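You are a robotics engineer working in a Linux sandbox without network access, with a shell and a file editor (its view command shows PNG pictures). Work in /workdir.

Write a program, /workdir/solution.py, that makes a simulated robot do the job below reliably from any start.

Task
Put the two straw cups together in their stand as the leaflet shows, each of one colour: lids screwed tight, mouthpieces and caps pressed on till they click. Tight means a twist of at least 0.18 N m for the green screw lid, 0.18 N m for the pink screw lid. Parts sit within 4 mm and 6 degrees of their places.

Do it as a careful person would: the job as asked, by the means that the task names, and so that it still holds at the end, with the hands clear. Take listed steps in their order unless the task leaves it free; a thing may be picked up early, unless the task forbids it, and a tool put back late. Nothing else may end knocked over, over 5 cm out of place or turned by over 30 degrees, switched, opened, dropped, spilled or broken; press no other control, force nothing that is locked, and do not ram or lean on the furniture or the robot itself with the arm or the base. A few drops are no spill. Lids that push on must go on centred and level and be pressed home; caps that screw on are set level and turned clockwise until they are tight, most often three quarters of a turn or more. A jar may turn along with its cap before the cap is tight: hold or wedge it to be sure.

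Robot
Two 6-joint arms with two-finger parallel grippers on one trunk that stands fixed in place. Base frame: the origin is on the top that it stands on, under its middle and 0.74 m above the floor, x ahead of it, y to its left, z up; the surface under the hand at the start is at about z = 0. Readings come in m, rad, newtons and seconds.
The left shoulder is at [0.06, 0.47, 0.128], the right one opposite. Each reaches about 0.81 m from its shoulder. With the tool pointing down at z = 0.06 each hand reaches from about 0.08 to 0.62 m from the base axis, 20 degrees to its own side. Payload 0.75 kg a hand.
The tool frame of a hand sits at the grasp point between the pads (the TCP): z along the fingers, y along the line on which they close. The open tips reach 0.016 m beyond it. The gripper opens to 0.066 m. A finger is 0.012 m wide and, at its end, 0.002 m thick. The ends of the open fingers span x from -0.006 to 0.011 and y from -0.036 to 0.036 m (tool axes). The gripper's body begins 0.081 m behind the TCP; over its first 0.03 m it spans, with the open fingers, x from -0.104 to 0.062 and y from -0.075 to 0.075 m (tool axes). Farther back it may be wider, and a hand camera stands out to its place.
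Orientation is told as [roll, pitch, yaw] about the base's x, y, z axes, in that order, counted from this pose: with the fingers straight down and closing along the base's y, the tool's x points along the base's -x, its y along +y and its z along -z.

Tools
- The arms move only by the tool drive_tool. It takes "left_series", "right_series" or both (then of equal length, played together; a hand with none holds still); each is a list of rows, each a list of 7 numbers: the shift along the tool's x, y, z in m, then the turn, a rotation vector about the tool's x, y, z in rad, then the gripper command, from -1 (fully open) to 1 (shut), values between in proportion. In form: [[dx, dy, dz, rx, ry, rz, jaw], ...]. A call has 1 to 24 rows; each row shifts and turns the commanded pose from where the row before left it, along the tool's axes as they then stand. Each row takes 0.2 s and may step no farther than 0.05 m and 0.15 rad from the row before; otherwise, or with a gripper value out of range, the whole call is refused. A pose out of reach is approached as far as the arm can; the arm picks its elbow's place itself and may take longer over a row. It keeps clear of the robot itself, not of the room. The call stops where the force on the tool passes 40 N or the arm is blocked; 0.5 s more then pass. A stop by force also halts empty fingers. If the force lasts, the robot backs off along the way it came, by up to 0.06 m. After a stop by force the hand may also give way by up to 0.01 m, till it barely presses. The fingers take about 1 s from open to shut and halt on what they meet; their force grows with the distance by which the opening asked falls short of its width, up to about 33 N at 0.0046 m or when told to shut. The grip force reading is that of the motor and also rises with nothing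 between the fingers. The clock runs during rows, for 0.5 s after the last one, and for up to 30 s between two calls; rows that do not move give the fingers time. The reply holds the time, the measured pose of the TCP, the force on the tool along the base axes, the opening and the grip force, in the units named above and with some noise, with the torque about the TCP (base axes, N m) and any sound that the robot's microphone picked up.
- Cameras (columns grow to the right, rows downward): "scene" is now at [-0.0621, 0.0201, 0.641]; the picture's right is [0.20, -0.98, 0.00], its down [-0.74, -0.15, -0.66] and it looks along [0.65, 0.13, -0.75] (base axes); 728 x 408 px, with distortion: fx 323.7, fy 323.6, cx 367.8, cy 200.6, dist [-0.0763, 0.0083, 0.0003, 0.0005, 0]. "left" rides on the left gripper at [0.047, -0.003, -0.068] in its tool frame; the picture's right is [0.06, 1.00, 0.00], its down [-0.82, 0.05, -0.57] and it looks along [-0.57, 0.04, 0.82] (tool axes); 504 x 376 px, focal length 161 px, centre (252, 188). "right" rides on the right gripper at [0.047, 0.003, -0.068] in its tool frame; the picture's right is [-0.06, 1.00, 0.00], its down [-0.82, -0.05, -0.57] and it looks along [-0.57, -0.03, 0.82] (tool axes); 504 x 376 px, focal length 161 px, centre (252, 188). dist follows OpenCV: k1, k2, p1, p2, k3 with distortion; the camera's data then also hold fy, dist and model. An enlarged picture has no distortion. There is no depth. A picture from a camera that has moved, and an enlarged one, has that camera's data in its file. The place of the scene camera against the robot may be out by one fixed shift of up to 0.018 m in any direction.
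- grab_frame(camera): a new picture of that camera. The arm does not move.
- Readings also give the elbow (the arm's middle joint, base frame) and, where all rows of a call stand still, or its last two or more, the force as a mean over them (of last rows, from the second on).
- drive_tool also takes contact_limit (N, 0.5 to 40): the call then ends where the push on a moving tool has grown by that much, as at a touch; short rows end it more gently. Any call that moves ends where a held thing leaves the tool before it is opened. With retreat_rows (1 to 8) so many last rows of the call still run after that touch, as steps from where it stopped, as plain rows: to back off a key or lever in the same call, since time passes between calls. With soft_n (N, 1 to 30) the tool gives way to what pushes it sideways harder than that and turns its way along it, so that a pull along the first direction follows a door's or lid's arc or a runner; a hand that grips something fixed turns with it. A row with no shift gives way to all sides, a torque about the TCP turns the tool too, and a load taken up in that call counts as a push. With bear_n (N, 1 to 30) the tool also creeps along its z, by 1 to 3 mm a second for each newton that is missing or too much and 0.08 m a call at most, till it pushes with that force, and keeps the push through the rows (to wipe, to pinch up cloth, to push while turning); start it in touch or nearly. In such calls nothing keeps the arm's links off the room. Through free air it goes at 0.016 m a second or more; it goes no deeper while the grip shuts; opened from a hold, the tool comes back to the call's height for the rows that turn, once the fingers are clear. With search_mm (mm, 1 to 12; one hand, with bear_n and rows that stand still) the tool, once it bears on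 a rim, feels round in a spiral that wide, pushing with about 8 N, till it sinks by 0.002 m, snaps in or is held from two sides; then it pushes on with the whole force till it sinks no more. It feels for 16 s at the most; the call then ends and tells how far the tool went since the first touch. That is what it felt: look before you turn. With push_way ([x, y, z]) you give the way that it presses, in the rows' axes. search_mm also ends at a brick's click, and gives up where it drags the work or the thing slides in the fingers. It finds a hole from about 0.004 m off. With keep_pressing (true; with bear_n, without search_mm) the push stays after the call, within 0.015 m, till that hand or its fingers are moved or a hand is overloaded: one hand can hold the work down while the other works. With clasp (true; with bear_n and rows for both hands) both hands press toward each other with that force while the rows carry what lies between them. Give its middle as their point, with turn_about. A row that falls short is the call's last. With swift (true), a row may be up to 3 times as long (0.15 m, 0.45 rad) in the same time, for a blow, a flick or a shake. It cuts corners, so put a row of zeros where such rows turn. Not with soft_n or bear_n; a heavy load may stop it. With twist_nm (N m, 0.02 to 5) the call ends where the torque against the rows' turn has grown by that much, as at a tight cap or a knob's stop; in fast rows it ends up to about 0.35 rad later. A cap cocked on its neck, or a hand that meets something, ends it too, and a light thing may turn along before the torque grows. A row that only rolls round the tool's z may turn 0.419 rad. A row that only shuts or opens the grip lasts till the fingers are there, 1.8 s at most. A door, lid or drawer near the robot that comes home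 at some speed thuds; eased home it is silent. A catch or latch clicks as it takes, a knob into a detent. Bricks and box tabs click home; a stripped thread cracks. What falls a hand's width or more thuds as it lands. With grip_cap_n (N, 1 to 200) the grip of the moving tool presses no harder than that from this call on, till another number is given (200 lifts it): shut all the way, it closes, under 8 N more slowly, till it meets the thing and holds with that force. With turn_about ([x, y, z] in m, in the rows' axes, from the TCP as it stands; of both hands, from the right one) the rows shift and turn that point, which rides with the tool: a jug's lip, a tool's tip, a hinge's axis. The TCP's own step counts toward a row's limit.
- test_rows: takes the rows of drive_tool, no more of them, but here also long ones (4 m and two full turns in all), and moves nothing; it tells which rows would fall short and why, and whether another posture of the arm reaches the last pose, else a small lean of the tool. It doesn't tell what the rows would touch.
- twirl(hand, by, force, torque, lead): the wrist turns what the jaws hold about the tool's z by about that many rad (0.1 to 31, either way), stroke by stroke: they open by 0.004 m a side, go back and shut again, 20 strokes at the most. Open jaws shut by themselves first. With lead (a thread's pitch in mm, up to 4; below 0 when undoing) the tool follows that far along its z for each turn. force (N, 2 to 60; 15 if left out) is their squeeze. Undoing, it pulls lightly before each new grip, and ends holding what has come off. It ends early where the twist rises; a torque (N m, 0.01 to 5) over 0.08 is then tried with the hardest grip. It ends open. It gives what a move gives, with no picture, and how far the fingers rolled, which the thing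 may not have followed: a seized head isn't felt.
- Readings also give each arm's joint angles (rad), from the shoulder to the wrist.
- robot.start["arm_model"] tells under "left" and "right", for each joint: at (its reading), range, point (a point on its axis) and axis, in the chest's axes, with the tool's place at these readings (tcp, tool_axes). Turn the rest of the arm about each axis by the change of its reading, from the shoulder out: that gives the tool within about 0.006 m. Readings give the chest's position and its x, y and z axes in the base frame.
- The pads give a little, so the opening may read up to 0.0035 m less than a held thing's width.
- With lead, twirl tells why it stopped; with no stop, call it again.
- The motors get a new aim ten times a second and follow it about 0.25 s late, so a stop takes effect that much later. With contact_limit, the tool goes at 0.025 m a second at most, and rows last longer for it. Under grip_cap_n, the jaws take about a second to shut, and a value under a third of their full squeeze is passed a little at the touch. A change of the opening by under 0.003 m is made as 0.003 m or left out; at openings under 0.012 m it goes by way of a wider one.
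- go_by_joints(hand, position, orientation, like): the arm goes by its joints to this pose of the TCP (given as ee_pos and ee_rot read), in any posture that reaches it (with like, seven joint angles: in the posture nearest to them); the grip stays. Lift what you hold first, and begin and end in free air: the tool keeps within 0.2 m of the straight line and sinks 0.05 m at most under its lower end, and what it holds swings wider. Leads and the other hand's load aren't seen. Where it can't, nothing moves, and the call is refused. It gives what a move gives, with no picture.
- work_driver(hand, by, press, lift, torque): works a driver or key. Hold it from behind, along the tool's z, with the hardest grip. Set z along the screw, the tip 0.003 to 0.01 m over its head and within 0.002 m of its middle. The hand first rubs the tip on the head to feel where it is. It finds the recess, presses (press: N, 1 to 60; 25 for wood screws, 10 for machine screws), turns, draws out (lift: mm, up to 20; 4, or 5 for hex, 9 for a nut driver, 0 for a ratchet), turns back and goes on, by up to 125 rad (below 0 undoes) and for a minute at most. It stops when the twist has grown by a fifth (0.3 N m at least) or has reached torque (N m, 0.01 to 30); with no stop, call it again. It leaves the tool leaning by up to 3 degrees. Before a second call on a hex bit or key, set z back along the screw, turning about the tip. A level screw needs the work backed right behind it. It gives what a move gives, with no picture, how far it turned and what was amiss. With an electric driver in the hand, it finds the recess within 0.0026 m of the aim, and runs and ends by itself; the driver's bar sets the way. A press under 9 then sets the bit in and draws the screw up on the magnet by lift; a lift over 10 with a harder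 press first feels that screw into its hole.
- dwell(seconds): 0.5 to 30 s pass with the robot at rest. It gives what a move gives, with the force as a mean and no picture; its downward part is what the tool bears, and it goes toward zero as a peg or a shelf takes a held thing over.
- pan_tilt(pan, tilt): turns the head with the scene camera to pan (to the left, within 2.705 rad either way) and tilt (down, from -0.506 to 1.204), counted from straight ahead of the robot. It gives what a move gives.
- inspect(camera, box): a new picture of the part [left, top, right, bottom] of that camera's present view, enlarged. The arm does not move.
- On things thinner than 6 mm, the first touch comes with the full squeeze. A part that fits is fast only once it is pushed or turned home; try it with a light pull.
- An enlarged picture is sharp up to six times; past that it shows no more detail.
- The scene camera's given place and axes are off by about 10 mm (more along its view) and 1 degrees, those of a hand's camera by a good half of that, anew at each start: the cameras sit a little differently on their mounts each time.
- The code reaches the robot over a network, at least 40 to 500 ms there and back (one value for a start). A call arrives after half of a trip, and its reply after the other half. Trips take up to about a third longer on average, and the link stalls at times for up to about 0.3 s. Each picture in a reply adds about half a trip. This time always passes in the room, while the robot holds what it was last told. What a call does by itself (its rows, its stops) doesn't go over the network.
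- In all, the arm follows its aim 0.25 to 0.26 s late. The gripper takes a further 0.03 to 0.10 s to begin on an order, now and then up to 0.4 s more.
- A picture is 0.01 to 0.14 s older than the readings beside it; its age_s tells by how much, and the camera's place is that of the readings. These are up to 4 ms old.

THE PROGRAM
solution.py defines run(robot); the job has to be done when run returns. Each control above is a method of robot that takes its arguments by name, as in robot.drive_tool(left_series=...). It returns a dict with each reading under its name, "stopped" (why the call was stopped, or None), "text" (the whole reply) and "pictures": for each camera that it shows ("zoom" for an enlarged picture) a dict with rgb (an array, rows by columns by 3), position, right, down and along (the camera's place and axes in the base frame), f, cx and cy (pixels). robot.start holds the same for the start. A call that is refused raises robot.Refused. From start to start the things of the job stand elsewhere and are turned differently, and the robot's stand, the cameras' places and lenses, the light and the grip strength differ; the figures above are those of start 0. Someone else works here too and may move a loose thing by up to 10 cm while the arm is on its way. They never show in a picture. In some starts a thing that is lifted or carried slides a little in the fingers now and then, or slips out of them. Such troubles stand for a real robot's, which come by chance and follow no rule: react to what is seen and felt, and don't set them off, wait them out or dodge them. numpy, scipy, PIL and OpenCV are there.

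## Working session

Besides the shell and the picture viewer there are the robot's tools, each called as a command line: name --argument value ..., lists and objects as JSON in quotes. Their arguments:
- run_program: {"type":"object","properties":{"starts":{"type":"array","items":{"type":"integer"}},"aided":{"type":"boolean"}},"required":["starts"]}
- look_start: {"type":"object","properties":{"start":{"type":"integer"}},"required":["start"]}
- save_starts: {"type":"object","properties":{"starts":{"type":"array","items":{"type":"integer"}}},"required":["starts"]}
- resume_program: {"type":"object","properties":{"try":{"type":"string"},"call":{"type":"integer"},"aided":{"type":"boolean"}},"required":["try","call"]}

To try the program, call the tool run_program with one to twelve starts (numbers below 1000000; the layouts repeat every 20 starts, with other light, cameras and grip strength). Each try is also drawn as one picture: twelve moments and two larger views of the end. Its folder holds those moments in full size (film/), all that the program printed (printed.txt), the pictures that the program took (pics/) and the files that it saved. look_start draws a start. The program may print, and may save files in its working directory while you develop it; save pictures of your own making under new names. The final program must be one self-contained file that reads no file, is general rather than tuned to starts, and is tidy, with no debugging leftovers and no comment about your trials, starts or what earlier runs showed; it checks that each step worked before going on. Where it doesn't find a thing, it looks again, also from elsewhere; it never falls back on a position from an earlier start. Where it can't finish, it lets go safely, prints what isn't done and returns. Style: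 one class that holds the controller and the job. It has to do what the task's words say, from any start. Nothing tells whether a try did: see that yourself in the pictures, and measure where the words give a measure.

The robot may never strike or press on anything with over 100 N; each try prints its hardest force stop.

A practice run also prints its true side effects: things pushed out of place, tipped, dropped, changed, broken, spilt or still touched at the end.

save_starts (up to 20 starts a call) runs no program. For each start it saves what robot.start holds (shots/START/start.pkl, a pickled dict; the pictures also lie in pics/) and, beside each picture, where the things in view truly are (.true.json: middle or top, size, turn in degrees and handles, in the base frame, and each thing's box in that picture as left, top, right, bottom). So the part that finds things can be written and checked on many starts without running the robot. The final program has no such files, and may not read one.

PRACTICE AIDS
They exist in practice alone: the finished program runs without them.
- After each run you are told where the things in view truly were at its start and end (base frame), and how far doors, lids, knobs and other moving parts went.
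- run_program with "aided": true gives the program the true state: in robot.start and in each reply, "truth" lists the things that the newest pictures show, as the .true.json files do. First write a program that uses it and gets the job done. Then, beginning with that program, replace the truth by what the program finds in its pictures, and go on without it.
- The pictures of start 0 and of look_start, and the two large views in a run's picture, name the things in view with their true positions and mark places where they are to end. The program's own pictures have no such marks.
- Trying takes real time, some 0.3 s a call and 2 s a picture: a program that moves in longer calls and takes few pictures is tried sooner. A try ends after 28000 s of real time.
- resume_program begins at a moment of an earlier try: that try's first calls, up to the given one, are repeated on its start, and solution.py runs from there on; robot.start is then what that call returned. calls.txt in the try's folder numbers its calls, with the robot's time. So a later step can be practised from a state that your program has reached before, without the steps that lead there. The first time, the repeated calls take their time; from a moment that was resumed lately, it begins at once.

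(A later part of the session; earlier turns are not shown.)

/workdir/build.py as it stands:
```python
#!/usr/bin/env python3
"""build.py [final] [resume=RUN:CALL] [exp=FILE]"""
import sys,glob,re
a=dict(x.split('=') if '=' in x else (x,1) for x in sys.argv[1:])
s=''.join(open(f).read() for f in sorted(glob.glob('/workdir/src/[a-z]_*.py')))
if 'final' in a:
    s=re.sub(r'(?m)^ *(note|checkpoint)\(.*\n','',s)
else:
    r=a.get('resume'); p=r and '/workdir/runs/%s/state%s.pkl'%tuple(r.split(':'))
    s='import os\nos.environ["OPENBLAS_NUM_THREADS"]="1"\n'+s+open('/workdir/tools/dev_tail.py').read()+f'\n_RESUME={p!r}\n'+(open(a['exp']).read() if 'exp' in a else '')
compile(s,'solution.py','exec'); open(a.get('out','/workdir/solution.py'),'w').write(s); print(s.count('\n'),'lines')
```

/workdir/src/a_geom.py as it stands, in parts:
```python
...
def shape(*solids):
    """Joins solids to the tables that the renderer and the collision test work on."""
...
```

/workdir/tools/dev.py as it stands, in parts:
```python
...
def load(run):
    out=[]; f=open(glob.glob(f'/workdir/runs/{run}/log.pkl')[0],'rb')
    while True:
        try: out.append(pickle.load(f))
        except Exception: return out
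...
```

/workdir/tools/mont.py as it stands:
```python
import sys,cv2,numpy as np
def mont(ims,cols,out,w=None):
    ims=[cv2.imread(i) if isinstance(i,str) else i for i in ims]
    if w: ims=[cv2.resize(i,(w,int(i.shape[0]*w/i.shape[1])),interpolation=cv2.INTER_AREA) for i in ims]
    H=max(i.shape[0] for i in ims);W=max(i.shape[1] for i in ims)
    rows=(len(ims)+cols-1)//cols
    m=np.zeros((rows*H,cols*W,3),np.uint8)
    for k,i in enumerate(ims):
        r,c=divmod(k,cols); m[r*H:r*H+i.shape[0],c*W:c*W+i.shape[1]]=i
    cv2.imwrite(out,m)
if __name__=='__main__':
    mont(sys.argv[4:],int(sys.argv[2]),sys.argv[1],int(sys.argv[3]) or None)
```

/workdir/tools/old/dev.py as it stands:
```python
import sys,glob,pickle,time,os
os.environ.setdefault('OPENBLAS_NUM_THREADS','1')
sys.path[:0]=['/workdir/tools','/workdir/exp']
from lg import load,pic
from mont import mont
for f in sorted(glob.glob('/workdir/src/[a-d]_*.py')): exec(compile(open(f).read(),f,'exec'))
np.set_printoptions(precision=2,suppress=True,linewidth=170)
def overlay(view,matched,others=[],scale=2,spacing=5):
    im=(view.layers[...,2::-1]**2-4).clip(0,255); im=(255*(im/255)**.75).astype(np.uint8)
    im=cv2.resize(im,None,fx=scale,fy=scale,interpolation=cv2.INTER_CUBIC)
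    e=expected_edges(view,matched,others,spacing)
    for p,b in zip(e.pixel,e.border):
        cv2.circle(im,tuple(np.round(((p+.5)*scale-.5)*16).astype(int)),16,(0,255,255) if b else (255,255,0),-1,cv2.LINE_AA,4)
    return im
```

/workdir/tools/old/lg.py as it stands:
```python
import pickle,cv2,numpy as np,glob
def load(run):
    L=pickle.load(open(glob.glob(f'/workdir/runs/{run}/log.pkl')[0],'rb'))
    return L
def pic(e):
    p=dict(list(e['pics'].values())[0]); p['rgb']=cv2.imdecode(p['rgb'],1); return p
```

run_program --starts '[509,510,511,512,513,514,515,516,517,518,519]' --aided true

```text
start 509: the program ran to its end; ended at 1097 s after 911 calls; force stops 0; side effects: none; picture: runs/056_start509/film.png
truly, at the start (base frame, m): green cup middle [0.267, 0.104, 0.055], turned 98.0 degrees; green handle ring middle [0.546, 0.335, 0.018], turned -38.0 degrees; green valve straw middle [0.465, -0.099, 0.027], turned 139.0 degrees; pink cup middle [0.143, -0.047, 0.028], turned -93.0 degrees; pink handle ring middle [0.438, -0.285, 0.039], turned -90.0 degrees; pink valve straw middle [0.338, -0.177, 0.027], turned -159.0 degrees; green screw lid middle [0.25, 0.248, 0.023], turned -68.0 degrees; green mouthpiece middle [0.201, -0.197, 0.008], turned 136.0 degrees; green dust cap middle [0.348, 0.183, 0.031], turned -108.0 degrees; pink screw lid middle [0.275, -0.29, 0.023], turned -90.0 degrees; pink mouthpiece middle [0.525, -0.18, 0.008], turned -147.0 degrees; pink dust cap middle [0.263, -0.388, 0.022], turned -179.0 degrees; white cup stand middle [0.36, 0.0, 0.024], turned -90.0 degrees; straw cup board middle [0.36, 0.0, 0.044], turned -90.0 degrees; straw cup leaflet middle [0.635, 0.0, 0.133], turned -90.0 degrees
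truly, at the end (base frame, m): green cup middle [0.36, 0.069, 0.065], turned 108.0 degrees; green handle ring middle [0.361, 0.069, 0.074], turned -92.0 degrees; pink cup middle [0.361, -0.067, 0.065], turned -179.0 degrees; pink handle ring middle [0.361, -0.068, 0.074], turned -89.0 degrees; green screw lid middle [0.36, 0.069, 0.111], turned 107.0 degrees; green mouthpiece middle [0.36, 0.069, 0.146], turned -86.0 degrees; green dust cap middle [0.36, 0.069, 0.145], turned 178.0 degrees; pink screw lid middle [0.361, -0.067, 0.111], turned 114.0 degrees; pink dust cap middle [0.361, -0.067, 0.145], turned -74.0 degrees; yellow t-shirt middle [0.336, 0.618, 0.032], its own corners (two of the hem, then the upper outer ends) [[0.34, 0.539, 0.001], [0.332, 0.611, 0.001], [0.434, 0.667, 0.001], [0.259, 0.563, 0.001]], the middle of its top edge [0.359, 0.702, 0.005], 21% lying open
Setback: the green dust cap has slipped out.

start 510: the program ran to its end; ended at 1226 s after 914 calls; force stops 0; side effects: none; picture: runs/056_start510/film.png
truly, at the start (base frame, m): green cup middle [0.235, -0.005, 0.055], turned 27.0 degrees; green handle ring middle [0.497, 0.288, 0.024], turned -36.0 degrees; green valve straw middle [0.373, 0.125, 0.027], turned 15.0 degrees; pink cup middle [0.232, -0.246, 0.055], turned 167.0 degrees; pink handle ring middle [0.438, -0.335, 0.039], turned -90.0 degrees; pink valve straw middle [0.203, -0.137, 0.057], turned -26.0 degrees; green screw lid middle [0.105, 0.09, 0.014], turned -69.0 degrees; green mouthpiece middle [0.261, -0.081, 0.017], turned -155.0 degrees; green dust cap middle [0.27, 0.146, 0.031], turned -40.0 degrees; pink screw lid middle [0.275, -0.34, 0.023], turned -90.0 degrees; pink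 mouthpiece middle [0.207, -0.355, 0.008], turned 154.0 degrees; pink dust cap middle [0.523, -0.353, 0.022], turned 156.0 degrees; white cup stand middle [0.36, -0.05, 0.024], turned -90.0 degrees; straw cup board middle [0.36, -0.05, 0.044], turned -90.0 degrees; straw cup leaflet middle [0.627, -0.072, 0.133], turned -92.0 degrees
truly, at the end (base frame, m): green cup middle [0.359, 0.018, 0.065], turned 36.0 degrees; green handle ring middle [0.36, 0.018, 0.074], turned -91.0 degrees; pink cup middle [0.359, -0.119, 0.065], turned 169.0 degrees; pink handle ring middle [0.36, -0.119, 0.074], turned -89.0 degrees; green screw lid middle [0.359, 0.018, 0.111], turned 136.0 degrees; green dust cap middle [0.359, 0.018, 0.145], turned 85.0 degrees; pink screw lid middle [0.359, -0.119, 0.111], turned 104.0 degrees; pink dust cap middle [0.359, -0.119, 0.145], turned -78.0 degrees; yellow t-shirt middle [0.336, 0.568, 0.032], its own corners (two of the hem, then the upper outer ends) [[0.34, 0.489, 0.001], [0.332, 0.561, 0.001], [0.434, 0.617, 0.001], [0.259, 0.513, 0.001]], the middle of its top edge [0.359, 0.652, 0.005], 21% lying open

start 511: the program ran to its end; ended at 1166 s after 907 calls; force stops 0; side effects: none; picture: runs/056_start511/film.png
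truly, at the start (base frame, m): green cup middle [0.26, 0.138, 0.055], turned -4.0 degrees; green handle ring middle [0.532, 0.299, 0.024], turned -80.0 degrees; green valve straw middle [0.198, 0.012, 0.057], turned -4.0 degrees; pink cup middle [0.103, -0.045, 0.046], turned 116.0 degrees; pink handle ring middle [0.438, -0.285, 0.039], turned -90.0 degrees; pink valve straw middle [0.452, -0.053, 0.027], turned 43.0 degrees; green screw lid middle [0.381, 0.336, 0.023], turned -78.0 degrees; green mouthpiece middle [0.181, 0.189, 0.008], turned -66.0 degrees; green dust cap middle [0.456, 0.118, 0.031], turned 37.0 degrees; pink screw lid middle [0.275, -0.29, 0.023], turned -90.0 degrees; pink mouthpiece middle [0.19, 0.258, 0.008], turned 0.0 degrees; pink dust cap middle [0.191, -0.257, 0.022], turned -31.0 degrees; white cup stand middle [0.36, 0.0, 0.024], turned -90.0 degrees; straw cup board middle [0.36, 0.0, 0.044], turned -90.0 degrees; straw cup leaflet middle [0.641, -0.006, 0.133], turned -89.0 degrees
truly, at the end (base frame, m): green cup middle [0.359, 0.07, 0.065], turned 5.0 degrees; green handle ring middle [0.36, 0.07, 0.074], turned -92.0 degrees; pink cup middle [0.359, -0.068, 0.065], turned 85.0 degrees; pink handle ring middle [0.358, -0.068, 0.074], turned -89.0 degrees; green screw lid middle [0.359, 0.07, 0.111], turned 68.0 degrees; green dust cap middle [0.359, 0.07, 0.145], turned 63.0 degrees; pink screw lid middle [0.359, -0.068, 0.111], turned 88.0 degrees; pink dust cap middle [0.359, -0.068, 0.145], turned 51.0 degrees; yellow t-shirt middle [0.336, 0.618, 0.032], its own corners (two of the hem, then the upper outer ends) [[0.34, 0.539, 0.001], [0.332, 0.611, 0.001], [0.434, 0.667, 0.001], [0.259, 0.563, 0.001]], the middle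 of its top edge [0.359, 0.702, 0.005], 21% lying open

start 512: the program ran to its end; ended at 1034 s after 894 calls; force stops 0; side effects: none; picture: runs/056_start512/film.png
truly, at the start (base frame, m): green cup middle [0.351, 0.23, 0.055], turned 63.0 degrees; green handle ring middle [0.495, 0.425, 0.016], turned -6.0 degrees; green valve straw middle [0.196, 0.304, 0.057], turned 53.0 degrees; pink cup middle [0.464, 0.094, 0.055], turned 93.0 degrees; pink handle ring middle [0.438, -0.235, 0.039], turned -90.0 degrees; pink valve straw middle [0.37, -0.116, 0.027], turned 29.0 degrees; green screw lid middle [0.306, 0.329, 0.023], turned -45.0 degrees; green mouthpiece middle [0.188, 0.119, 0.008], turned 10.0 degrees; green dust cap middle [0.264, 0.062, 0.031], turned 13.0 degrees; pink screw lid middle [0.275, -0.24, 0.023], turned -90.0 degrees; pink mouthpiece middle [0.185, 0.193, 0.008], turned -28.0 degrees; pink dust cap middle [0.522, -0.244, 0.022], turned -12.0 degrees; white cup stand middle [0.36, 0.05, 0.024], turned -90.0 degrees; straw cup board middle [0.36, 0.05, 0.044], turned -90.0 degrees; straw cup leaflet middle [0.641, 0.062, 0.133], turned -91.0 degrees
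truly, at the end (base frame, m): green cup middle [0.359, 0.118, 0.065], turned 54.0 degrees; green handle ring middle [0.36, 0.118, 0.074], turned -89.0 degrees; pink cup middle [0.358, -0.02, 0.065], turned 83.0 degrees; pink handle ring middle [0.357, -0.02, 0.074], turned -89.0 degrees; green screw lid middle [0.359, 0.118, 0.111], turned 107.0 degrees; green dust cap middle [0.359, 0.118, 0.145], turned 23.0 degrees; pink screw lid middle [0.358, -0.02, 0.111], turned 102.0 degrees; pink dust cap middle [0.358, -0.02, 0.145], turned -64.0 degrees; yellow t-shirt middle [0.336, 0.668, 0.032], its own corners (two of the hem, then the upper outer ends) [[0.34, 0.589, 0.001], [0.332, 0.661, 0.001], [0.434, 0.717, 0.001], [0.259, 0.613, 0.001]], the middle of its top edge [0.359, 0.752, 0.005], 21% lying open

start 513: the program ran to its end; ended at 1218 s after 919 calls; force stops 0; side effects: none; picture: runs/056_start513/film.png
truly, at the start (base frame, m): green cup middle [0.078, 0.113, 0.046], turned 124.0 degrees; green handle ring middle [0.348, 0.317, 0.022], turned -125.0 degrees; green valve straw middle [0.164, 0.013, 0.057], turned -90.0 degrees; pink cup middle [0.283, -0.445, 0.046], turned -78.0 degrees; pink handle ring middle [0.388, -0.335, 0.039], turned -90.0 degrees; pink valve straw middle [0.44, -0.085, 0.027], turned -93.0 degrees; green screw lid middle [0.316, 0.189, 0.023], turned 103.0 degrees; green mouthpiece middle [0.433, 0.244, 0.017], turned 168.0 degrees; green dust cap middle [0.143, -0.106, 0.022], turned 180.0 degrees; pink screw lid middle [0.225, -0.34, 0.023], turned -90.0 degrees; pink mouthpiece middle [0.201, 0.172, 0.017], turned 74.0 degrees; pink dust cap middle [0.309, -0.335, 0.031], turned 3.0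 degrees; yellow t-shirt middle [0.285, 0.568, 0.032], its own corners (two of the hem, then the upper outer ends) [[0.29, 0.489, 0.001], [0.282, 0.561, 0.001], [0.384, 0.617, 0.001], [0.209, 0.513, 0.001]], the middle of its top edge [0.308, 0.652, 0.005], 21% lying open; white cup stand middle [0.31, -0.05, 0.024], turned -90.0 degrees; straw cup board middle [0.31, -0.05, 0.044], turned -90.0 degrees; straw cup leaflet middle [0.588, -0.066, 0.133], turned -89.0 degrees
truly, at the end (base frame, m): green cup middle [0.309, 0.021, 0.065], turned 150.0 degrees; green handle ring middle [0.31, 0.021, 0.074], turned -90.0 degrees; pink cup middle [0.31, -0.117, 0.065], turned -30.0 degrees; pink handle ring middle [0.31, -0.117, 0.074], turned -89.0 degrees; green screw lid middle [0.309, 0.021, 0.111], turned -6.0 degrees; green dust cap middle [0.309, 0.021, 0.145], turned -89.0 degrees; pink screw lid middle [0.311, -0.117, 0.111], turned 107.0 degrees; pink mouthpiece middle [0.311, -0.117, 0.146], turned 39.0 degrees; pink dust cap middle [0.311, -0.117, 0.145], turned -27.0 degrees; yellow t-shirt middle [0.285, 0.568, 0.032], its own corners (two of the hem, then the upper outer ends) [[0.29, 0.489, 0.001], [0.282, 0.561, 0.001], [0.384, 0.617, 0.001], [0.209, 0.513, 0.001]], the middle of its top edge [0.308, 0.652, 0.005], 21% lying open

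start 514: the program ran to its end; ended at 1084 s after 917 calls; force stops 0; side effects: none; picture: runs/056_start514/film.png
truly, at the start (base frame, m): green cup middle [0.482, 0.229, 0.055], turned -19.0 degrees; green handle ring middle [0.442, 0.38, 0.019], turned -57.0 degrees; green valve straw middle [0.221, 0.007, 0.021], turned 89.0 degrees; pink cup middle [0.329, -0.202, 0.055], turned 66.0 degrees; pink handle ring middle [0.438, -0.285, 0.039], turned -90.0 degrees; pink valve straw middle [0.219, -0.045, 0.024], turned 84.0 degrees; green screw lid middle [0.123, 0.271, 0.014], turned 159.0 degrees; green mouthpiece middle [0.257, 0.125, 0.017], turned 5.0 degrees; green dust cap middle [0.179, 0.157, 0.022], turned -7.0 degrees; pink screw lid middle [0.275, -0.29, 0.023], turned -90.0 degrees; pink mouthpiece middle [0.282, -0.042, 0.017], turned -163.0 degrees; pink dust cap middle [0.19, -0.326, 0.022], turned -102.0 degrees; white cup stand middle [0.36, 0.0, 0.024], turned -90.0 degrees; straw cup board middle [0.36, 0.0, 0.044], turned -90.0 degrees; straw cup leaflet middle [0.635, 0.0, 0.133], turned -90.0 degrees
truly, at the end (base frame, m): green cup middle [0.358, 0.07, 0.065], turned -47.0 degrees; green handle ring middle [0.358, 0.07, 0.074], turned -90.0 degrees; pink cup middle [0.358, -0.068, 0.065], turned 82.0 degrees; pink handle ring middle [0.359, -0.068, 0.074], turned -89.0 degrees; green screw lid middle [0.358, 0.07, 0.111], turned -3.0 degrees; green dust cap middle [0.358, 0.07, 0.145], turned 31.0 degrees; pink screw lid middle [0.358, -0.068, 0.111], turned 98.0 degrees; pink dust cap middle [0.358, -0.068, 0.145], turned -63.0 degrees; yellow t-shirt middle [0.335, 0.618, 0.032], its own corners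 (two of the hem, then the upper outer ends) [[0.34, 0.539, 0.001], [0.332, 0.611, 0.001], [0.434, 0.667, 0.001], [0.259, 0.563, 0.001]], the middle of its top edge [0.358, 0.702, 0.005], 21% lying open

start 515: the program ran to its end; ended at 1114 s after 904 calls; force stops 0; side effects: none; picture: runs/056_start515/film.png
truly, at the start (base frame, m): green cup middle [0.203, 0.204, 0.055], turned 87.0 degrees; green handle ring middle [0.318, 0.435, 0.019], turned 128.0 degrees; green valve straw middle [0.447, 0.136, 0.024], turned -126.0 degrees; pink cup middle [0.21, -0.086, 0.055], turned 83.0 degrees; pink handle ring middle [0.388, -0.235, 0.039], turned -90.0 degrees; pink valve straw middle [0.445, 0.046, 0.024], turned -57.0 degrees; green screw lid middle [0.125, 0.182, 0.014], turned -179.0 degrees; green mouthpiece middle [0.329, -0.143, 0.017], turned 14.0 degrees; green dust cap middle [0.474, 0.306, 0.022], turned -70.0 degrees; pink screw lid middle [0.225, -0.24, 0.023], turned -90.0 degrees; pink mouthpiece middle [0.33, -0.302, 0.017], turned 167.0 degrees; pink dust cap middle [0.139, -0.188, 0.022], turned -83.0 degrees; white cup stand middle [0.31, 0.05, 0.024], turned -90.0 degrees; straw cup board middle [0.31, 0.05, 0.044], turned -90.0 degrees; straw cup leaflet middle [0.585, 0.05, 0.133], turned -90.0 degrees
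truly, at the end (base frame, m): green cup middle [0.311, 0.118, 0.065], turned 86.0 degrees; green handle ring middle [0.312, 0.118, 0.074], turned 91.0 degrees; pink cup middle [0.309, -0.02, 0.065], turned 82.0 degrees; pink handle ring middle [0.308, -0.02, 0.074], turned -89.0 degrees; green screw lid middle [0.311, 0.118, 0.111], turned 15.0 degrees; green dust cap middle [0.311, 0.118, 0.145], turned 86.0 degrees; pink screw lid middle [0.309, -0.02, 0.111], turned 84.0 degrees; pink dust cap middle [0.309, -0.02, 0.145], turned -93.0 degrees; yellow t-shirt middle [0.285, 0.668, 0.032], its own corners (two of the hem, then the upper outer ends) [[0.29, 0.589, 0.001], [0.282, 0.661, 0.001], [0.384, 0.717, 0.001], [0.209, 0.613, 0.001]], the middle of its top edge [0.308, 0.752, 0.005], 21% lying open

start 516: the program ran to its end; ended at 1348 s after 928 calls; force stops 0; side effects: none; picture: runs/056_start516/film.png
truly, at the start (base frame, m): green cup middle [0.25, 0.222, 0.055], turned -49.0 degrees; green handle ring middle [0.326, 0.423, 0.028], turned -70.0 degrees; green valve straw middle [0.463, 0.196, 0.018], turned -32.0 degrees; pink cup middle [0.536, -0.215, 0.046], turned 14.0 degrees; pink handle ring middle [0.388, -0.235, 0.039], turned -90.0 degrees; pink valve straw middle [0.192, -0.329, 0.057], turned -161.0 degrees; green screw lid middle [0.116, 0.288, 0.014], turned -105.0 degrees; green mouthpiece middle [0.451, 0.126, 0.012], turned -46.0 degrees; green dust cap middle [0.468, 0.384, 0.025], turned 30.0 degrees; pink screw lid middle [0.225, -0.24, 0.023], turned -90.0 degrees; pink mouthpiece middle [0.161, 0.046, 0.011], turned 146.0 degrees; pink dust cap middle [0.233, 0.069, 0.031], turned 6.0 degrees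; white cup stand middle [0.31, 0.05, 0.024], turned -90.0 degrees; straw cup board middle [0.31, 0.05, 0.044], turned -90.0 degrees; straw cup leaflet middle [0.585, 0.05, 0.133], turned -90.0 degrees
truly, at the end (base frame, m): green cup middle [0.308, 0.118, 0.065], turned -47.0 degrees; green handle ring middle [0.308, 0.118, 0.074], turned 90.0 degrees; pink cup middle [0.308, -0.019, 0.065], turned 66.0 degrees; pink handle ring middle [0.309, -0.019, 0.074], turned -90.0 degrees; green screw lid middle [0.308, 0.118, 0.111], turned 94.0 degrees; green dust cap middle [0.308, 0.118, 0.145], turned 31.0 degrees; pink screw lid middle [0.308, -0.019, 0.111], turned 77.0 degrees; pink dust cap middle [0.308, -0.019, 0.145], turned -103.0 degrees; yellow t-shirt middle [0.285, 0.668, 0.032], its own corners (two of the hem, then the upper outer ends) [[0.29, 0.589, 0.001], [0.282, 0.661, 0.001], [0.384, 0.717, 0.001], [0.209, 0.613, 0.001]], the middle of its top edge [0.308, 0.752, 0.005], 21% lying open

start 517: the program ran to its end; ended at 1298 s after 862 calls; force stops 0; side effects: none; picture: runs/056_start517/film.png
truly, at the start (base frame, m): green cup middle [0.298, 0.218, 0.055], turned -116.0 degrees; green handle ring middle [0.367, 0.437, 0.019], turned 36.0 degrees; green valve straw middle [0.459, 0.165, 0.018], turned -16.0 degrees; pink cup middle [0.193, -0.089, 0.055], turned -110.0 degrees; pink handle ring middle [0.388, -0.235, 0.039], turned -90.0 degrees; pink valve straw middle [0.41, 0.018, 0.027], turned -48.0 degrees; green screw lid middle [0.075, 0.234, 0.014], turned -8.0 degrees; green mouthpiece middle [0.301, -0.135, 0.017], turned -11.0 degrees; green dust cap middle [0.131, 0.32, 0.022], turned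 170.0 degrees; pink screw lid middle [0.225, -0.24, 0.023], turned -90.0 degrees; pink mouthpiece middle [0.263, 0.29, 0.017], turned -65.0 degrees; pink dust cap middle [0.146, -0.286, 0.022], turned -9.0 degrees; white cup stand middle [0.31, 0.05, 0.024], turned -90.0 degrees; straw cup board middle [0.31, 0.05, 0.044], turned -90.0 degrees; straw cup leaflet middle [0.594, 0.031, 0.133], turned -90.0 degrees
truly, at the end (base frame, m): green cup middle [0.309, 0.118, 0.065], turned -127.0 degrees; green handle ring middle [0.31, 0.118, 0.074], turned -90.0 degrees; pink cup middle [0.309, -0.019, 0.065], turned -115.0 degrees; pink handle ring middle [0.309, -0.019, 0.074], turned -90.0 degrees; green screw lid middle [0.309, 0.118, 0.111], turned -155.0 degrees; green dust cap middle [0.309, 0.118, 0.145], turned -170.0 degrees; pink screw lid middle [0.309, -0.019, 0.111], turned 0.0 degrees; pink dust cap middle [0.309, -0.019, 0.145], turned -105.0 degrees; yellow t-shirt middle [0.285, 0.668, 0.032], its own corners (two of the hem, then the upper outer ends) [[0.29, 0.589, 0.001], [0.282, 0.661, 0.001], [0.384, 0.717, 0.001], [0.209, 0.613, 0.001]], the middle of its top edge [0.308, 0.752, 0.005], 21% lying open

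start 518: the program ran to its end; ended at 1306 s after 935 calls; force stops 0; side effects: none; picture: runs/056_start518/film.png
truly, at the start (base frame, m): green cup middle [0.278, 0.218, 0.055], turned -102.0 degrees; green handle ring middle [0.509, 0.381, 0.024], turned -72.0 degrees; green valve straw middle [0.509, 0.231, 0.021], turned -90.0 degrees; pink cup middle [0.092, -0.042, 0.046], turned -89.0 degrees; pink handle ring middle [0.438, -0.235, 0.039], turned -90.0 degrees; pink valve straw middle [0.383, -0.127, 0.027], turned 123.0 degrees; green screw lid middle [0.233, 0.325, 0.023], turned 154.0 degrees; green mouthpiece middle [0.182, -0.084, 0.008], turned 99.0 degrees; green dust cap middle [0.24, 0.131, 0.031], turned -76.0 degrees; pink screw lid middle [0.275, -0.24, 0.023], turned -90.0 degrees; pink mouthpiece middle [0.205, -0.044, 0.008], turned -69.0 degrees; pink dust cap middle [0.175, -0.246, 0.022], turned 141.0 degrees; white cup stand middle [0.36, 0.05, 0.024], turned -90.0 degrees; straw cup board middle [0.36, 0.05, 0.044], turned -90.0 degrees; straw cup leaflet middle [0.639, 0.068, 0.133], turned -91.0 degrees; yellow t-shirt middle [0.335, 0.668, 0.032], its own corners (two of the hem, then the upper outer ends) [[0.34, 0.589, 0.001], [0.332, 0.661, 0.001], [0.434, 0.717, 0.001], [0.259, 0.613, 0.001]], the middle of its top edge [0.358, 0.752, 0.005], 21% lying open
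truly, at the end (base frame, m): green cup middle [0.359, 0.118, 0.065], turned -101.0 degrees; green handle ring middle [0.359, 0.118, 0.074], turned -90.0 degrees; pink cup middle [0.358, -0.018, 0.065], turned -126.0 degrees; pink handle ring middle [0.359, -0.018, 0.074], turned -90.0 degrees; green screw lid middle [0.359, 0.118, 0.111], turned -44.0 degrees; green dust cap middle [0.359, 0.118, 0.145], turned 91.0 degrees; pink screw lid middle [0.358, -0.018, 0.111], turned 95.0 degrees; pink dust cap middle [0.358, -0.018, 0.145], turned -91.0 degrees; yellow t-shirt middle [0.335, 0.668, 0.032], its own corners (two of the hem, then the upper outer ends) [[0.34, 0.589, 0.001], [0.332, 0.661, 0.001], [0.434, 0.717, 0.001], [0.259, 0.613, 0.001]], the middle of its top edge [0.358, 0.752, 0.005], 21% lying open
Setback: the fingers missed the pink valve straw.

start 519: the program ran to its end; ended at 1216 s after 946 calls; force stops 0; side effects: none; picture: runs/056_start519/film.png
truly, at the start (base frame, m): green cup middle [0.088, 0.261, 0.029], turned 94.0 degrees; green handle ring middle [0.388, 0.335, 0.039], turned -90.0 degrees; green valve straw middle [0.409, 0.099, 0.027], turned 130.0 degrees; pink cup middle [0.314, -0.123, 0.055], turned -110.0 degrees; pink handle ring middle [0.388, -0.235, 0.039], turned -90.0 degrees; pink valve straw middle [0.168, -0.017, 0.057], turned -159.0 degrees; green screw lid middle [0.253, 0.217, 0.023], turned 18.0 degrees; green mouthpiece middle [0.182, 0.171, 0.017], turned -135.0 degrees; green dust cap middle [0.287, 0.342, 0.031], turned 174.0 degrees; pink screw lid middle [0.225, -0.24, 0.023], turned -90.0 degrees; pink mouthpiece middle [0.438, -0.05, 0.017], turned -113.0 degrees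; pink dust cap middle [0.43, 0.017, 0.031], turned 138.0 degrees; white cup stand middle [0.31, 0.05, 0.024], turned -90.0 degrees; straw cup board middle [0.31, 0.05, 0.044], turned -90.0 degrees; straw cup leaflet middle [0.585, 0.05, 0.133], turned -90.0 degrees; yellow t-shirt middle [0.286, 0.668, 0.032], its own corners (two of the hem, then the upper outer ends) [[0.29, 0.589, 0.001], [0.282, 0.661, 0.001], [0.384, 0.717, 0.001], [0.209, 0.613, 0.001]], the middle of its top edge [0.309, 0.752, 0.005], 21% lying open
truly, at the end (base frame, m): green cup middle [0.308, 0.119, 0.065], turned -127.0 degrees; green handle ring middle [0.309, 0.119, 0.074], turned -89.0 degrees; pink cup middle [0.308, -0.018, 0.065], turned -104.0 degrees; pink handle ring middle [0.308, -0.018, 0.074], turned -90.0 degrees; green screw lid middle [0.308, 0.119, 0.111], turned 172.0 degrees; green dust cap middle [0.308, 0.119, 0.145], turned 57.0 degrees; pink screw lid middle [0.308, -0.018, 0.111], turned 3.0 degrees; pink mouthpiece middle [0.308, -0.017, 0.146], turned 175.0 degrees; pink dust cap middle [0.308, -0.018, 0.145], turned 40.0 degrees; yellow t-shirt middle [0.286, 0.668, 0.032], its own corners (two of the hem, then the upper outer ends) [[0.29, 0.589, 0.001], [0.282, 0.661, 0.001], [0.384, 0.717, 0.001], [0.209, 0.613, 0.001]], the middle of its top edge [0.309, 0.752, 0.005], 21% lying open
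```

```bash
cd /workdir; rm -rf src_056; cp -r src src_056; cd tools; python3 end.py '05[56]_*' | cut -c1-230; ls ../runs/055_start506/film; python3 -c "
import cv2
im=cv2.imread('/workdir/runs/055_start506/film.png'); print(im.shape); h=im.shape[0]; cv2.imwrite('/tmp/m.png',im[int(h*.55):])"
```

```text
055_start500 t 1378.8 yaw [-1.0, 0.0] OK
     [583 o138] plan pink dust cap right 6.01 1.40 1.85 0.71 tilt 20.44 70.00 (STOPOVER [0.1 0.12 0. ] 0.00) 44.40 
     [593 o142] put down pink dust cap [105.62 111.31 45.32]
055_start501 t 1203.6 yaw [0.0, -1.0] OK
055_start502 t 1389.2 yaw [0.0, -1.0] OK
055_start503 t 1067.3 yaw [0.0, 1.0] BAD g.ring[ 3 -1  0]t0
     [387 o98] TROUBLE the green screw lid has slipped out
055_start504 t 1268.7 yaw [0.0, 0.0] OK
     [821 o195] plan pink dust cap left 5.68 2.00 2.05 inf tilt 20.01 90.00 (STOPOVER [0.16 0.02 0.02] 90.00) 55.00
     [832 o199] put down pink dust cap [174.23 -2.47 41.25]
055_start505 t 1442.5 yaw [0.0, 0.0] OK
055_start506 t 1421.9 yaw [0.0, 1.0] OK
     [690 o161] put down pink mouthpiece [137.4 7.66 22.32]
055_start507 t 1042.6 yaw [-2.0, 0.0] OK
055_start508 t 1076.2 yaw [-1.0, 0.0] OK
056_start509 t 1095.6 yaw [-2.0, 1.0] OK
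     [763 o178] TROUBLE the green dust cap has slipped out
055_start509 t 424.4 yaw [0.0, 0.0] BAD g.lid[-110  180  -88]t0 g.mouth[-159 -265 -138]t90 g.cap[ -12  115 -114]t90 p.straw[-158 -269  329]t18 p.lid[ -85 -222  -88]t0 p.mouth[ 165 -112 -138]t90 p.cap[ -97 -320 -123]t90
     [329 o83] TROUBLE the pink valve straw has turned in the fingers
     [331 o85] TROUBLE the right arm refused: row 1 steps farther than a row can; nothing moved
     [333 o87] TROUBLE the right arm refused: row 1 steps farther than a row can; nothing moved
     [333 o87] put down pink valve straw [ 312.82 -139. 43.58]
     [335 o89] TROUBLE the right arm refused: row 1 steps farther than a row can; nothing moved
     [335 o89] put down pink valve straw [ 312.82 -139. 43.58]
     [337 o91] TROUBLE the right arm refused: row 1 steps farther than a row can; nothing moved
     [337 o91] put down pink valve straw [ 312.82 -139. 43.58]
     [339 o93] TROUBLE the right arm refused: row 1 steps farther than a row can; nothing moved
     [339 o93] put down pink valve straw [ 312.82 -139. 43.58]
     [341 o95] TROUBLE the right arm refused: row 1 steps farther than a row can; nothing moved
     [341 o95] put down pink valve straw [ 312.82 -139. 43.58]
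     [343 o97] TROUBLE the right arm refused: row 1 steps farther than a row can; nothing moved
     [343 o97] put down pink valve straw [ 312.82 -139. 43.58]
     [345 o99] TROUBLE the right arm refused: row 1 steps farther than a row can; nothing moved
     [345 o99] put down pink valve straw [ 312.82 -139. 43.58]
     [347 o101] TROUBLE the right arm refused: row 1 steps farther than a row can; nothing moved
     [347 o101] put down pink valve straw [ 312.82 -139. 43.58]
     [349 o103] TROUBLE the right arm refused: row 1 steps farther than a row can; nothing moved
     [349 o103] put down pink valve straw [ 312.82 -139. 43.58]
     [351 o105] TROUBLE the right arm refused: row 1 steps farther than a row can; nothing moved
     [351 o105] put down pink valve straw [ 312.82 -139. 43.58]
     [353 o107] TROUBLE the right arm refused: row 1 steps farther than a row can; nothing moved
     [353 o107] put down pink valve straw [ 312.82 -139. 43.58]
     [355 o109] TROUBLE the right arm refused: row 1 steps farther than a row can; nothing moved
     [355 o109] put down pink valve straw [ 312.82 -139. 43.58]
     [357 o111] TROUBLE the right arm refused: row 1 steps farther than a row can; nothing moved
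     [357 o111] put down pink valve straw [ 312.82 -139. 43.58]
     [359 o113] TROUBLE the right arm refused: row 1 steps farther than a row can; nothing moved
     [359 o113] put down pink valve straw [ 312.82 -139. 43.58]
     [361 o115] TROUBLE the right arm refused: row 1 steps farther than a row can; nothing moved
     [361 o115] put down pink valve straw [ 312.82 -139. 43.58]
     [363 o117] TROUBLE the right arm refused: row 1 steps farther than a row can; nothing moved
     [363 o117] put down pink valve straw [ 312.82 -139. 43.58]
     [365 o119] TROUBLE the right arm refused: row 1 steps farther than a row can; nothing moved
     [365 o119] put down pink valve straw [ 312.82 -139. 43.58]
     [367 o121] TROUBLE the right arm refused: row 1 steps farther than a row can; nothing moved
     [367 o121] put down pink valve straw [ 312.82 -139. 43.58]
     [369 o123] TROUBLE the right arm refused: row 1 steps farther than a row can; nothing moved
     [369 o123] put down pink valve straw [ 312.82 -139. 43.58]
     [371 o125] TROUBLE the right arm refused: row 1 steps farther than a row can; nothing moved
     [371 o125] put down pink valve straw [ 312.82 -139. 43.58]
     [373 o127] TROUBLE the right arm refused: row 1 steps farther than a row can; nothing moved
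     [373 o127] put down pink valve straw [ 312.82 -139. 43.58]
     [375 o129] TROUBLE the right arm refused: row 1 steps farther than a row can; nothing moved
     [375 o129] put down pink valve straw [ 312.82 -139. 43.58]
     [375 o129] put down pink valve straw [ 312.82 -139. 43.58]
056_start510 t 1223.0 yaw [-1.0, 1.0] OK
056_start511 t 1163.6 yaw [-2.0, 1.0] OK
056_start512 t 1031.8 yaw [1.0, 1.0] OK
056_start513 t 1215.2 yaw [0.0, 1.0] OK
     [604 o143] plan green mouthpiece left 6.26 1.20 1.85 inf tilt 15.15 90.00 (STOPOVER [0.1 0.11 0.01] 90.00) 38.
     [615 o147] put down green mouthpiece [112.72 99.88 25.13]
056_start514 t 1081.8 yaw [0.0, 1.0] OK
056_start515 t 1111.7 yaw [1.0, 1.0] OK
056_start516 t 1344.5 yaw [0.0, 0.0] OK
     [605 o140] plan green mouthpiece left 6.07 1.30 1.58 inf tilt 7.09 100.00 (STOPOVER [0.09 0.13 0.01] 90.00) 17
     [616 o144] put down green mouthpiece [ 91.06 127.7 21.77]
056_start517 t 1293.7 yaw [0.0, 0.0] OK
056_start518 t 1302.9 yaw [0.0, 0.0] OK
     [318 o79] plan pink valve straw left 6.18 1.60 2.48 inf tilt 37.73 100.00 (STOPOVER [0.1 0.18 0. ] 75.00) 7.00
     [332 o81] TROUBLE the fingers missed the pink valve straw
     [341 o82] plan pink valve straw left 7.80 1.60 4.14 inf tilt 32.64 90.00 (STOPOVER [0.1 0.18 0. ] 75.00) 7.00 
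     [353 o86] put down pink valve straw [103.31 143.12 24.05]
056_start519 t 1213.1 yaw [1.0, 0.0] OK
00_0s.png
01_46s.png
02_100s.png
03_152s.png
04_238s.png
05_327s.png
06_501s.png
07_693s.png
08_856s.png
09_1000s.png
10_1232s.png
11_1426s.png
(1000, 1280, 3)
```

View /tmp/m.png

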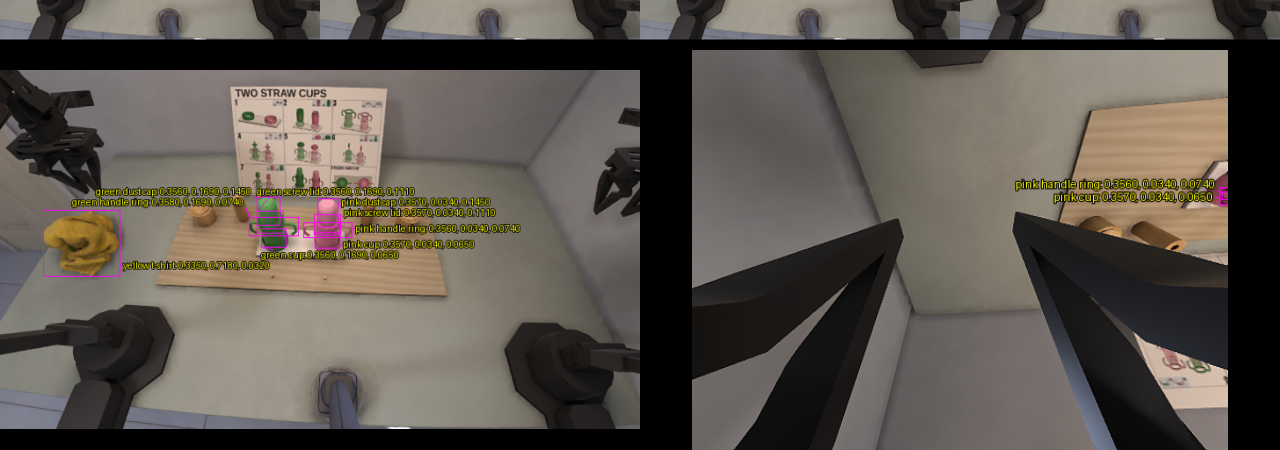

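```bash
cd /workdir/tools; cat > t58.py <<'EOF'
from dev import *
for run in sys.argv[1:]:
    L=load(run); b=next(x for x in L[0][2]['truth'] if 'board' in x['name'])['centre']; last={}; out=[]
    tags={}
    for l in open(f'/workdir/runs/{run}/notes.txt'):
        w=l.split(); tags.setdefault(int(w[0][1:]),w[2]+(' '+w[4] if w[2]=='off' else '')+(' '+w[3] if w[2]=='roll' else '')) if w[2] not in('measure',) else 0
    for i,(n,k,r) in enumerate(L):
        for x in r.get('truth',[]):
            if x['name'] in('green cup','pink cup'):
                d=tuple(int(round(v)) for v in (np.array(x['centre'][:2])-b[:2]-(0,.068 if 'green' in x['name'] else -.068))*1e3)
                if max(map(abs,d))<15 and i>250 and last.get(x['name'])!=d: out.append(f"{i}{x['name'][0]}{d[0]:+d}{d[1]:+d}t{x['tilt']}({tags.get(i,n[:3])})")
                last[x['name']]=d
    print(run,' '.join(out))
EOF
python3 t58.py 055_start506 056_start512 056_start513 053_start406 | cut -c1-1500
```

```text
055_start506 405g-2+0t1(lower) 407g-3+0t0(dri) 428g-2+1t0(roll 2.85) 451g-2+0t0(settle) 453g-3+1t1(dri) 460p-1+2t0(press) 461g-4+0t1(roll 1.32) 463p-2+2t0(press) 467g-3+0t0(press) 468g-4+1t1(roll 1.48) 528p-2+1t1(lower) 530p-2+0t0(dri) 551p-2+1t0(dri) 565p-2+2t0(press) 568p-3+2t1(press) 578p-3+3t0(roll 1.35) 587p-3+1t0(roll 1.27) 589p-3+2t0(dri) 640g-3+1t0(lower) 641g-4+1t0(lower) 642g-3+1t0(lower) 671g-4+1t1(HEARD) 751p-5+2t3(dri) 752p-2+1t0(slid) 774p-3+2t0(HEARD)
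056_start512 252p+1+1t0(lower) 253p+1+0t0(lower) 263p+1+1t0(lower) 264p+1+0t0(dri) 345p+1+1t0(lower) 399g+0+1t1(lower) 438g+0-1t1(roll 1.11) 441g+0+0t1(press) 446g-1+0t1(roll 1.27) 456g+1+1t1(roll 1.23) 507p+0+0t2(lower) 509p-1-1t0(dri) 550p-1+0t1(dri) 551p-1-1t1(press) 556g+1+0t0(roll 1.12) 556p-2-1t1(roll 1.12) 560g+0+0t0(roll 1.19) 561p-1-2t0(roll 1.22) 564p-2-2t0(roll 1.29) 571p-2-1t0(roll 1.13) 572p-2-2t0(handles) 615g+1+0t0(lower) 618g+0+0t0(lower) 619g+1-1t0(lower) 650g+0+0t0(press) 736p-2-1t0(press) 811g-1+0t0(HEARD) 881p-3-2t1(HEARD) 885p-2-2t0(dri)
056_start513 404g+0+2t0(dri) 423g+0+1t0(settle) 424g+0+2t0(settle) 427g-1+2t0(roll 2.82) 440g-1+1t0(settle) 441g+0+1t0(dri) 445g-1+2t0(roll 1.14) 446p+0+1t0(press) 463g+0+1t0(roll 1.25) 523p+1+1t0(dri) 579p+0+1t1(dri) 583p+1+1t1(roll 1.20) 694g+0+2t0(press) 698g-1+2t1(dri) 698p+1+2t0(dri) 738p+1+1t0(lower) 740p+1+2t0(lower) 745p+1+1t0(lower) 770p+1+0t0(dri) 771p+1+1t0(dri) 809g-2+2t1(lower) 811g-1+2t1(lower) 814g-2+2t1(ins) 817g-1+2t0(dri) 840g-1+3t0(press) 841g-2+3t1(press) 842g-1+3t0(press) 843g-2+3t0(HEARD) 846g-1+3t0(dri) 910p+0+1t1(dri)
053_start406 381g-2-1t0(lower) 382g-2+0t0(lower) 384g-2-1t0(lower) 385g-3-1t0(lower) 386g-2-1t0(lower) 409g-2-2t1(settle) 413g-1-2t0(roll 2.82) 432g-2-1t0(dri) 447g-3-1t1(roll 0.87) 449g-2-1t0(dri) 496p+0+0t1(lower) 515p-1+1t0(press) 520p-1+0t1(dri) 521p-1+1t0(dri) 535p-2+0t1(dri) 540g-3-1t0(roll 1.13) 540p-3+0t0(roll 1.13) 541p-3+1t0(press) 550p-2+1t0(roll 1.44) 552p-2+2t0(roll 1.51) 560p-2+1t0(roll 1.39) 604g-2-1t0(lower) 645g-2+0t0(press) 646g-3+0t1(HEARD) 649g-2+0t0(dri) 717p-2+2t0(press) 718p-3+2t1(press) 719g-3+0t0(HEARD) 722p-2+1t0(dri) 755g-2+0t0(lower) 783g-3-1t1(settle) 789g-4-1t1(settle) 793p-3+1t0(HEARD) 794g-4+0t1(dri)
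```

```bash
cd /workdir; ./build.py final; python3 tools/lint.py; cp solution.py final_v3.py; awk 'length>120' solution.py | wc -l; grep -n -i "truth\|note(\|checkpoint\|open(\|pickle\|start [0-9]\|debug\|TODO" solution.py; grep -n "^class \|print(" solution.py; grep -n "#" solution.py | grep -v "# ---" | cut -c1-170
```

```text
2025 lines
unused def __init__
lift_for unused {'self'}
strain unused {'self'}
[]
0
1131:class StrawCupJob:
2002:                print(f"Setback: {setback}.")
2013:            print(f"Can't go on: {setback}.")
2021:                print(f"Not done: the {part.name} ({part.setback}).")
253:TIGHT = 0.235  # N m: the 0.18 that are asked for, and a margin for the wrist's friction
254:TWIST_NOISE = 0.135  # N m by which a single reading has to pass that
255:# Where the fingertips bear on a part to fasten it, in mm: the height on the part and their gap.
865:# The robot keeps its hands and wrists out of these spaces round each foot and round its mast.
1045:# Where a part may be held, in mm: x, z, width and the depth of the tips beyond that point;
1046:# then a cost and the angles in degrees by which the line of closing is turned from y, about x and about z.
1060:# Manners of taking it: how much wider the fingers open in mm, by how many degrees they may stand
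1061:# askew, so that a lying part swings into line as they close, and a cost.
1716:        with suppress(RuntimeError):  # a part that touches down early is let go there
1850:            with suppress(RuntimeError):  # a stop by force only eases the push
```

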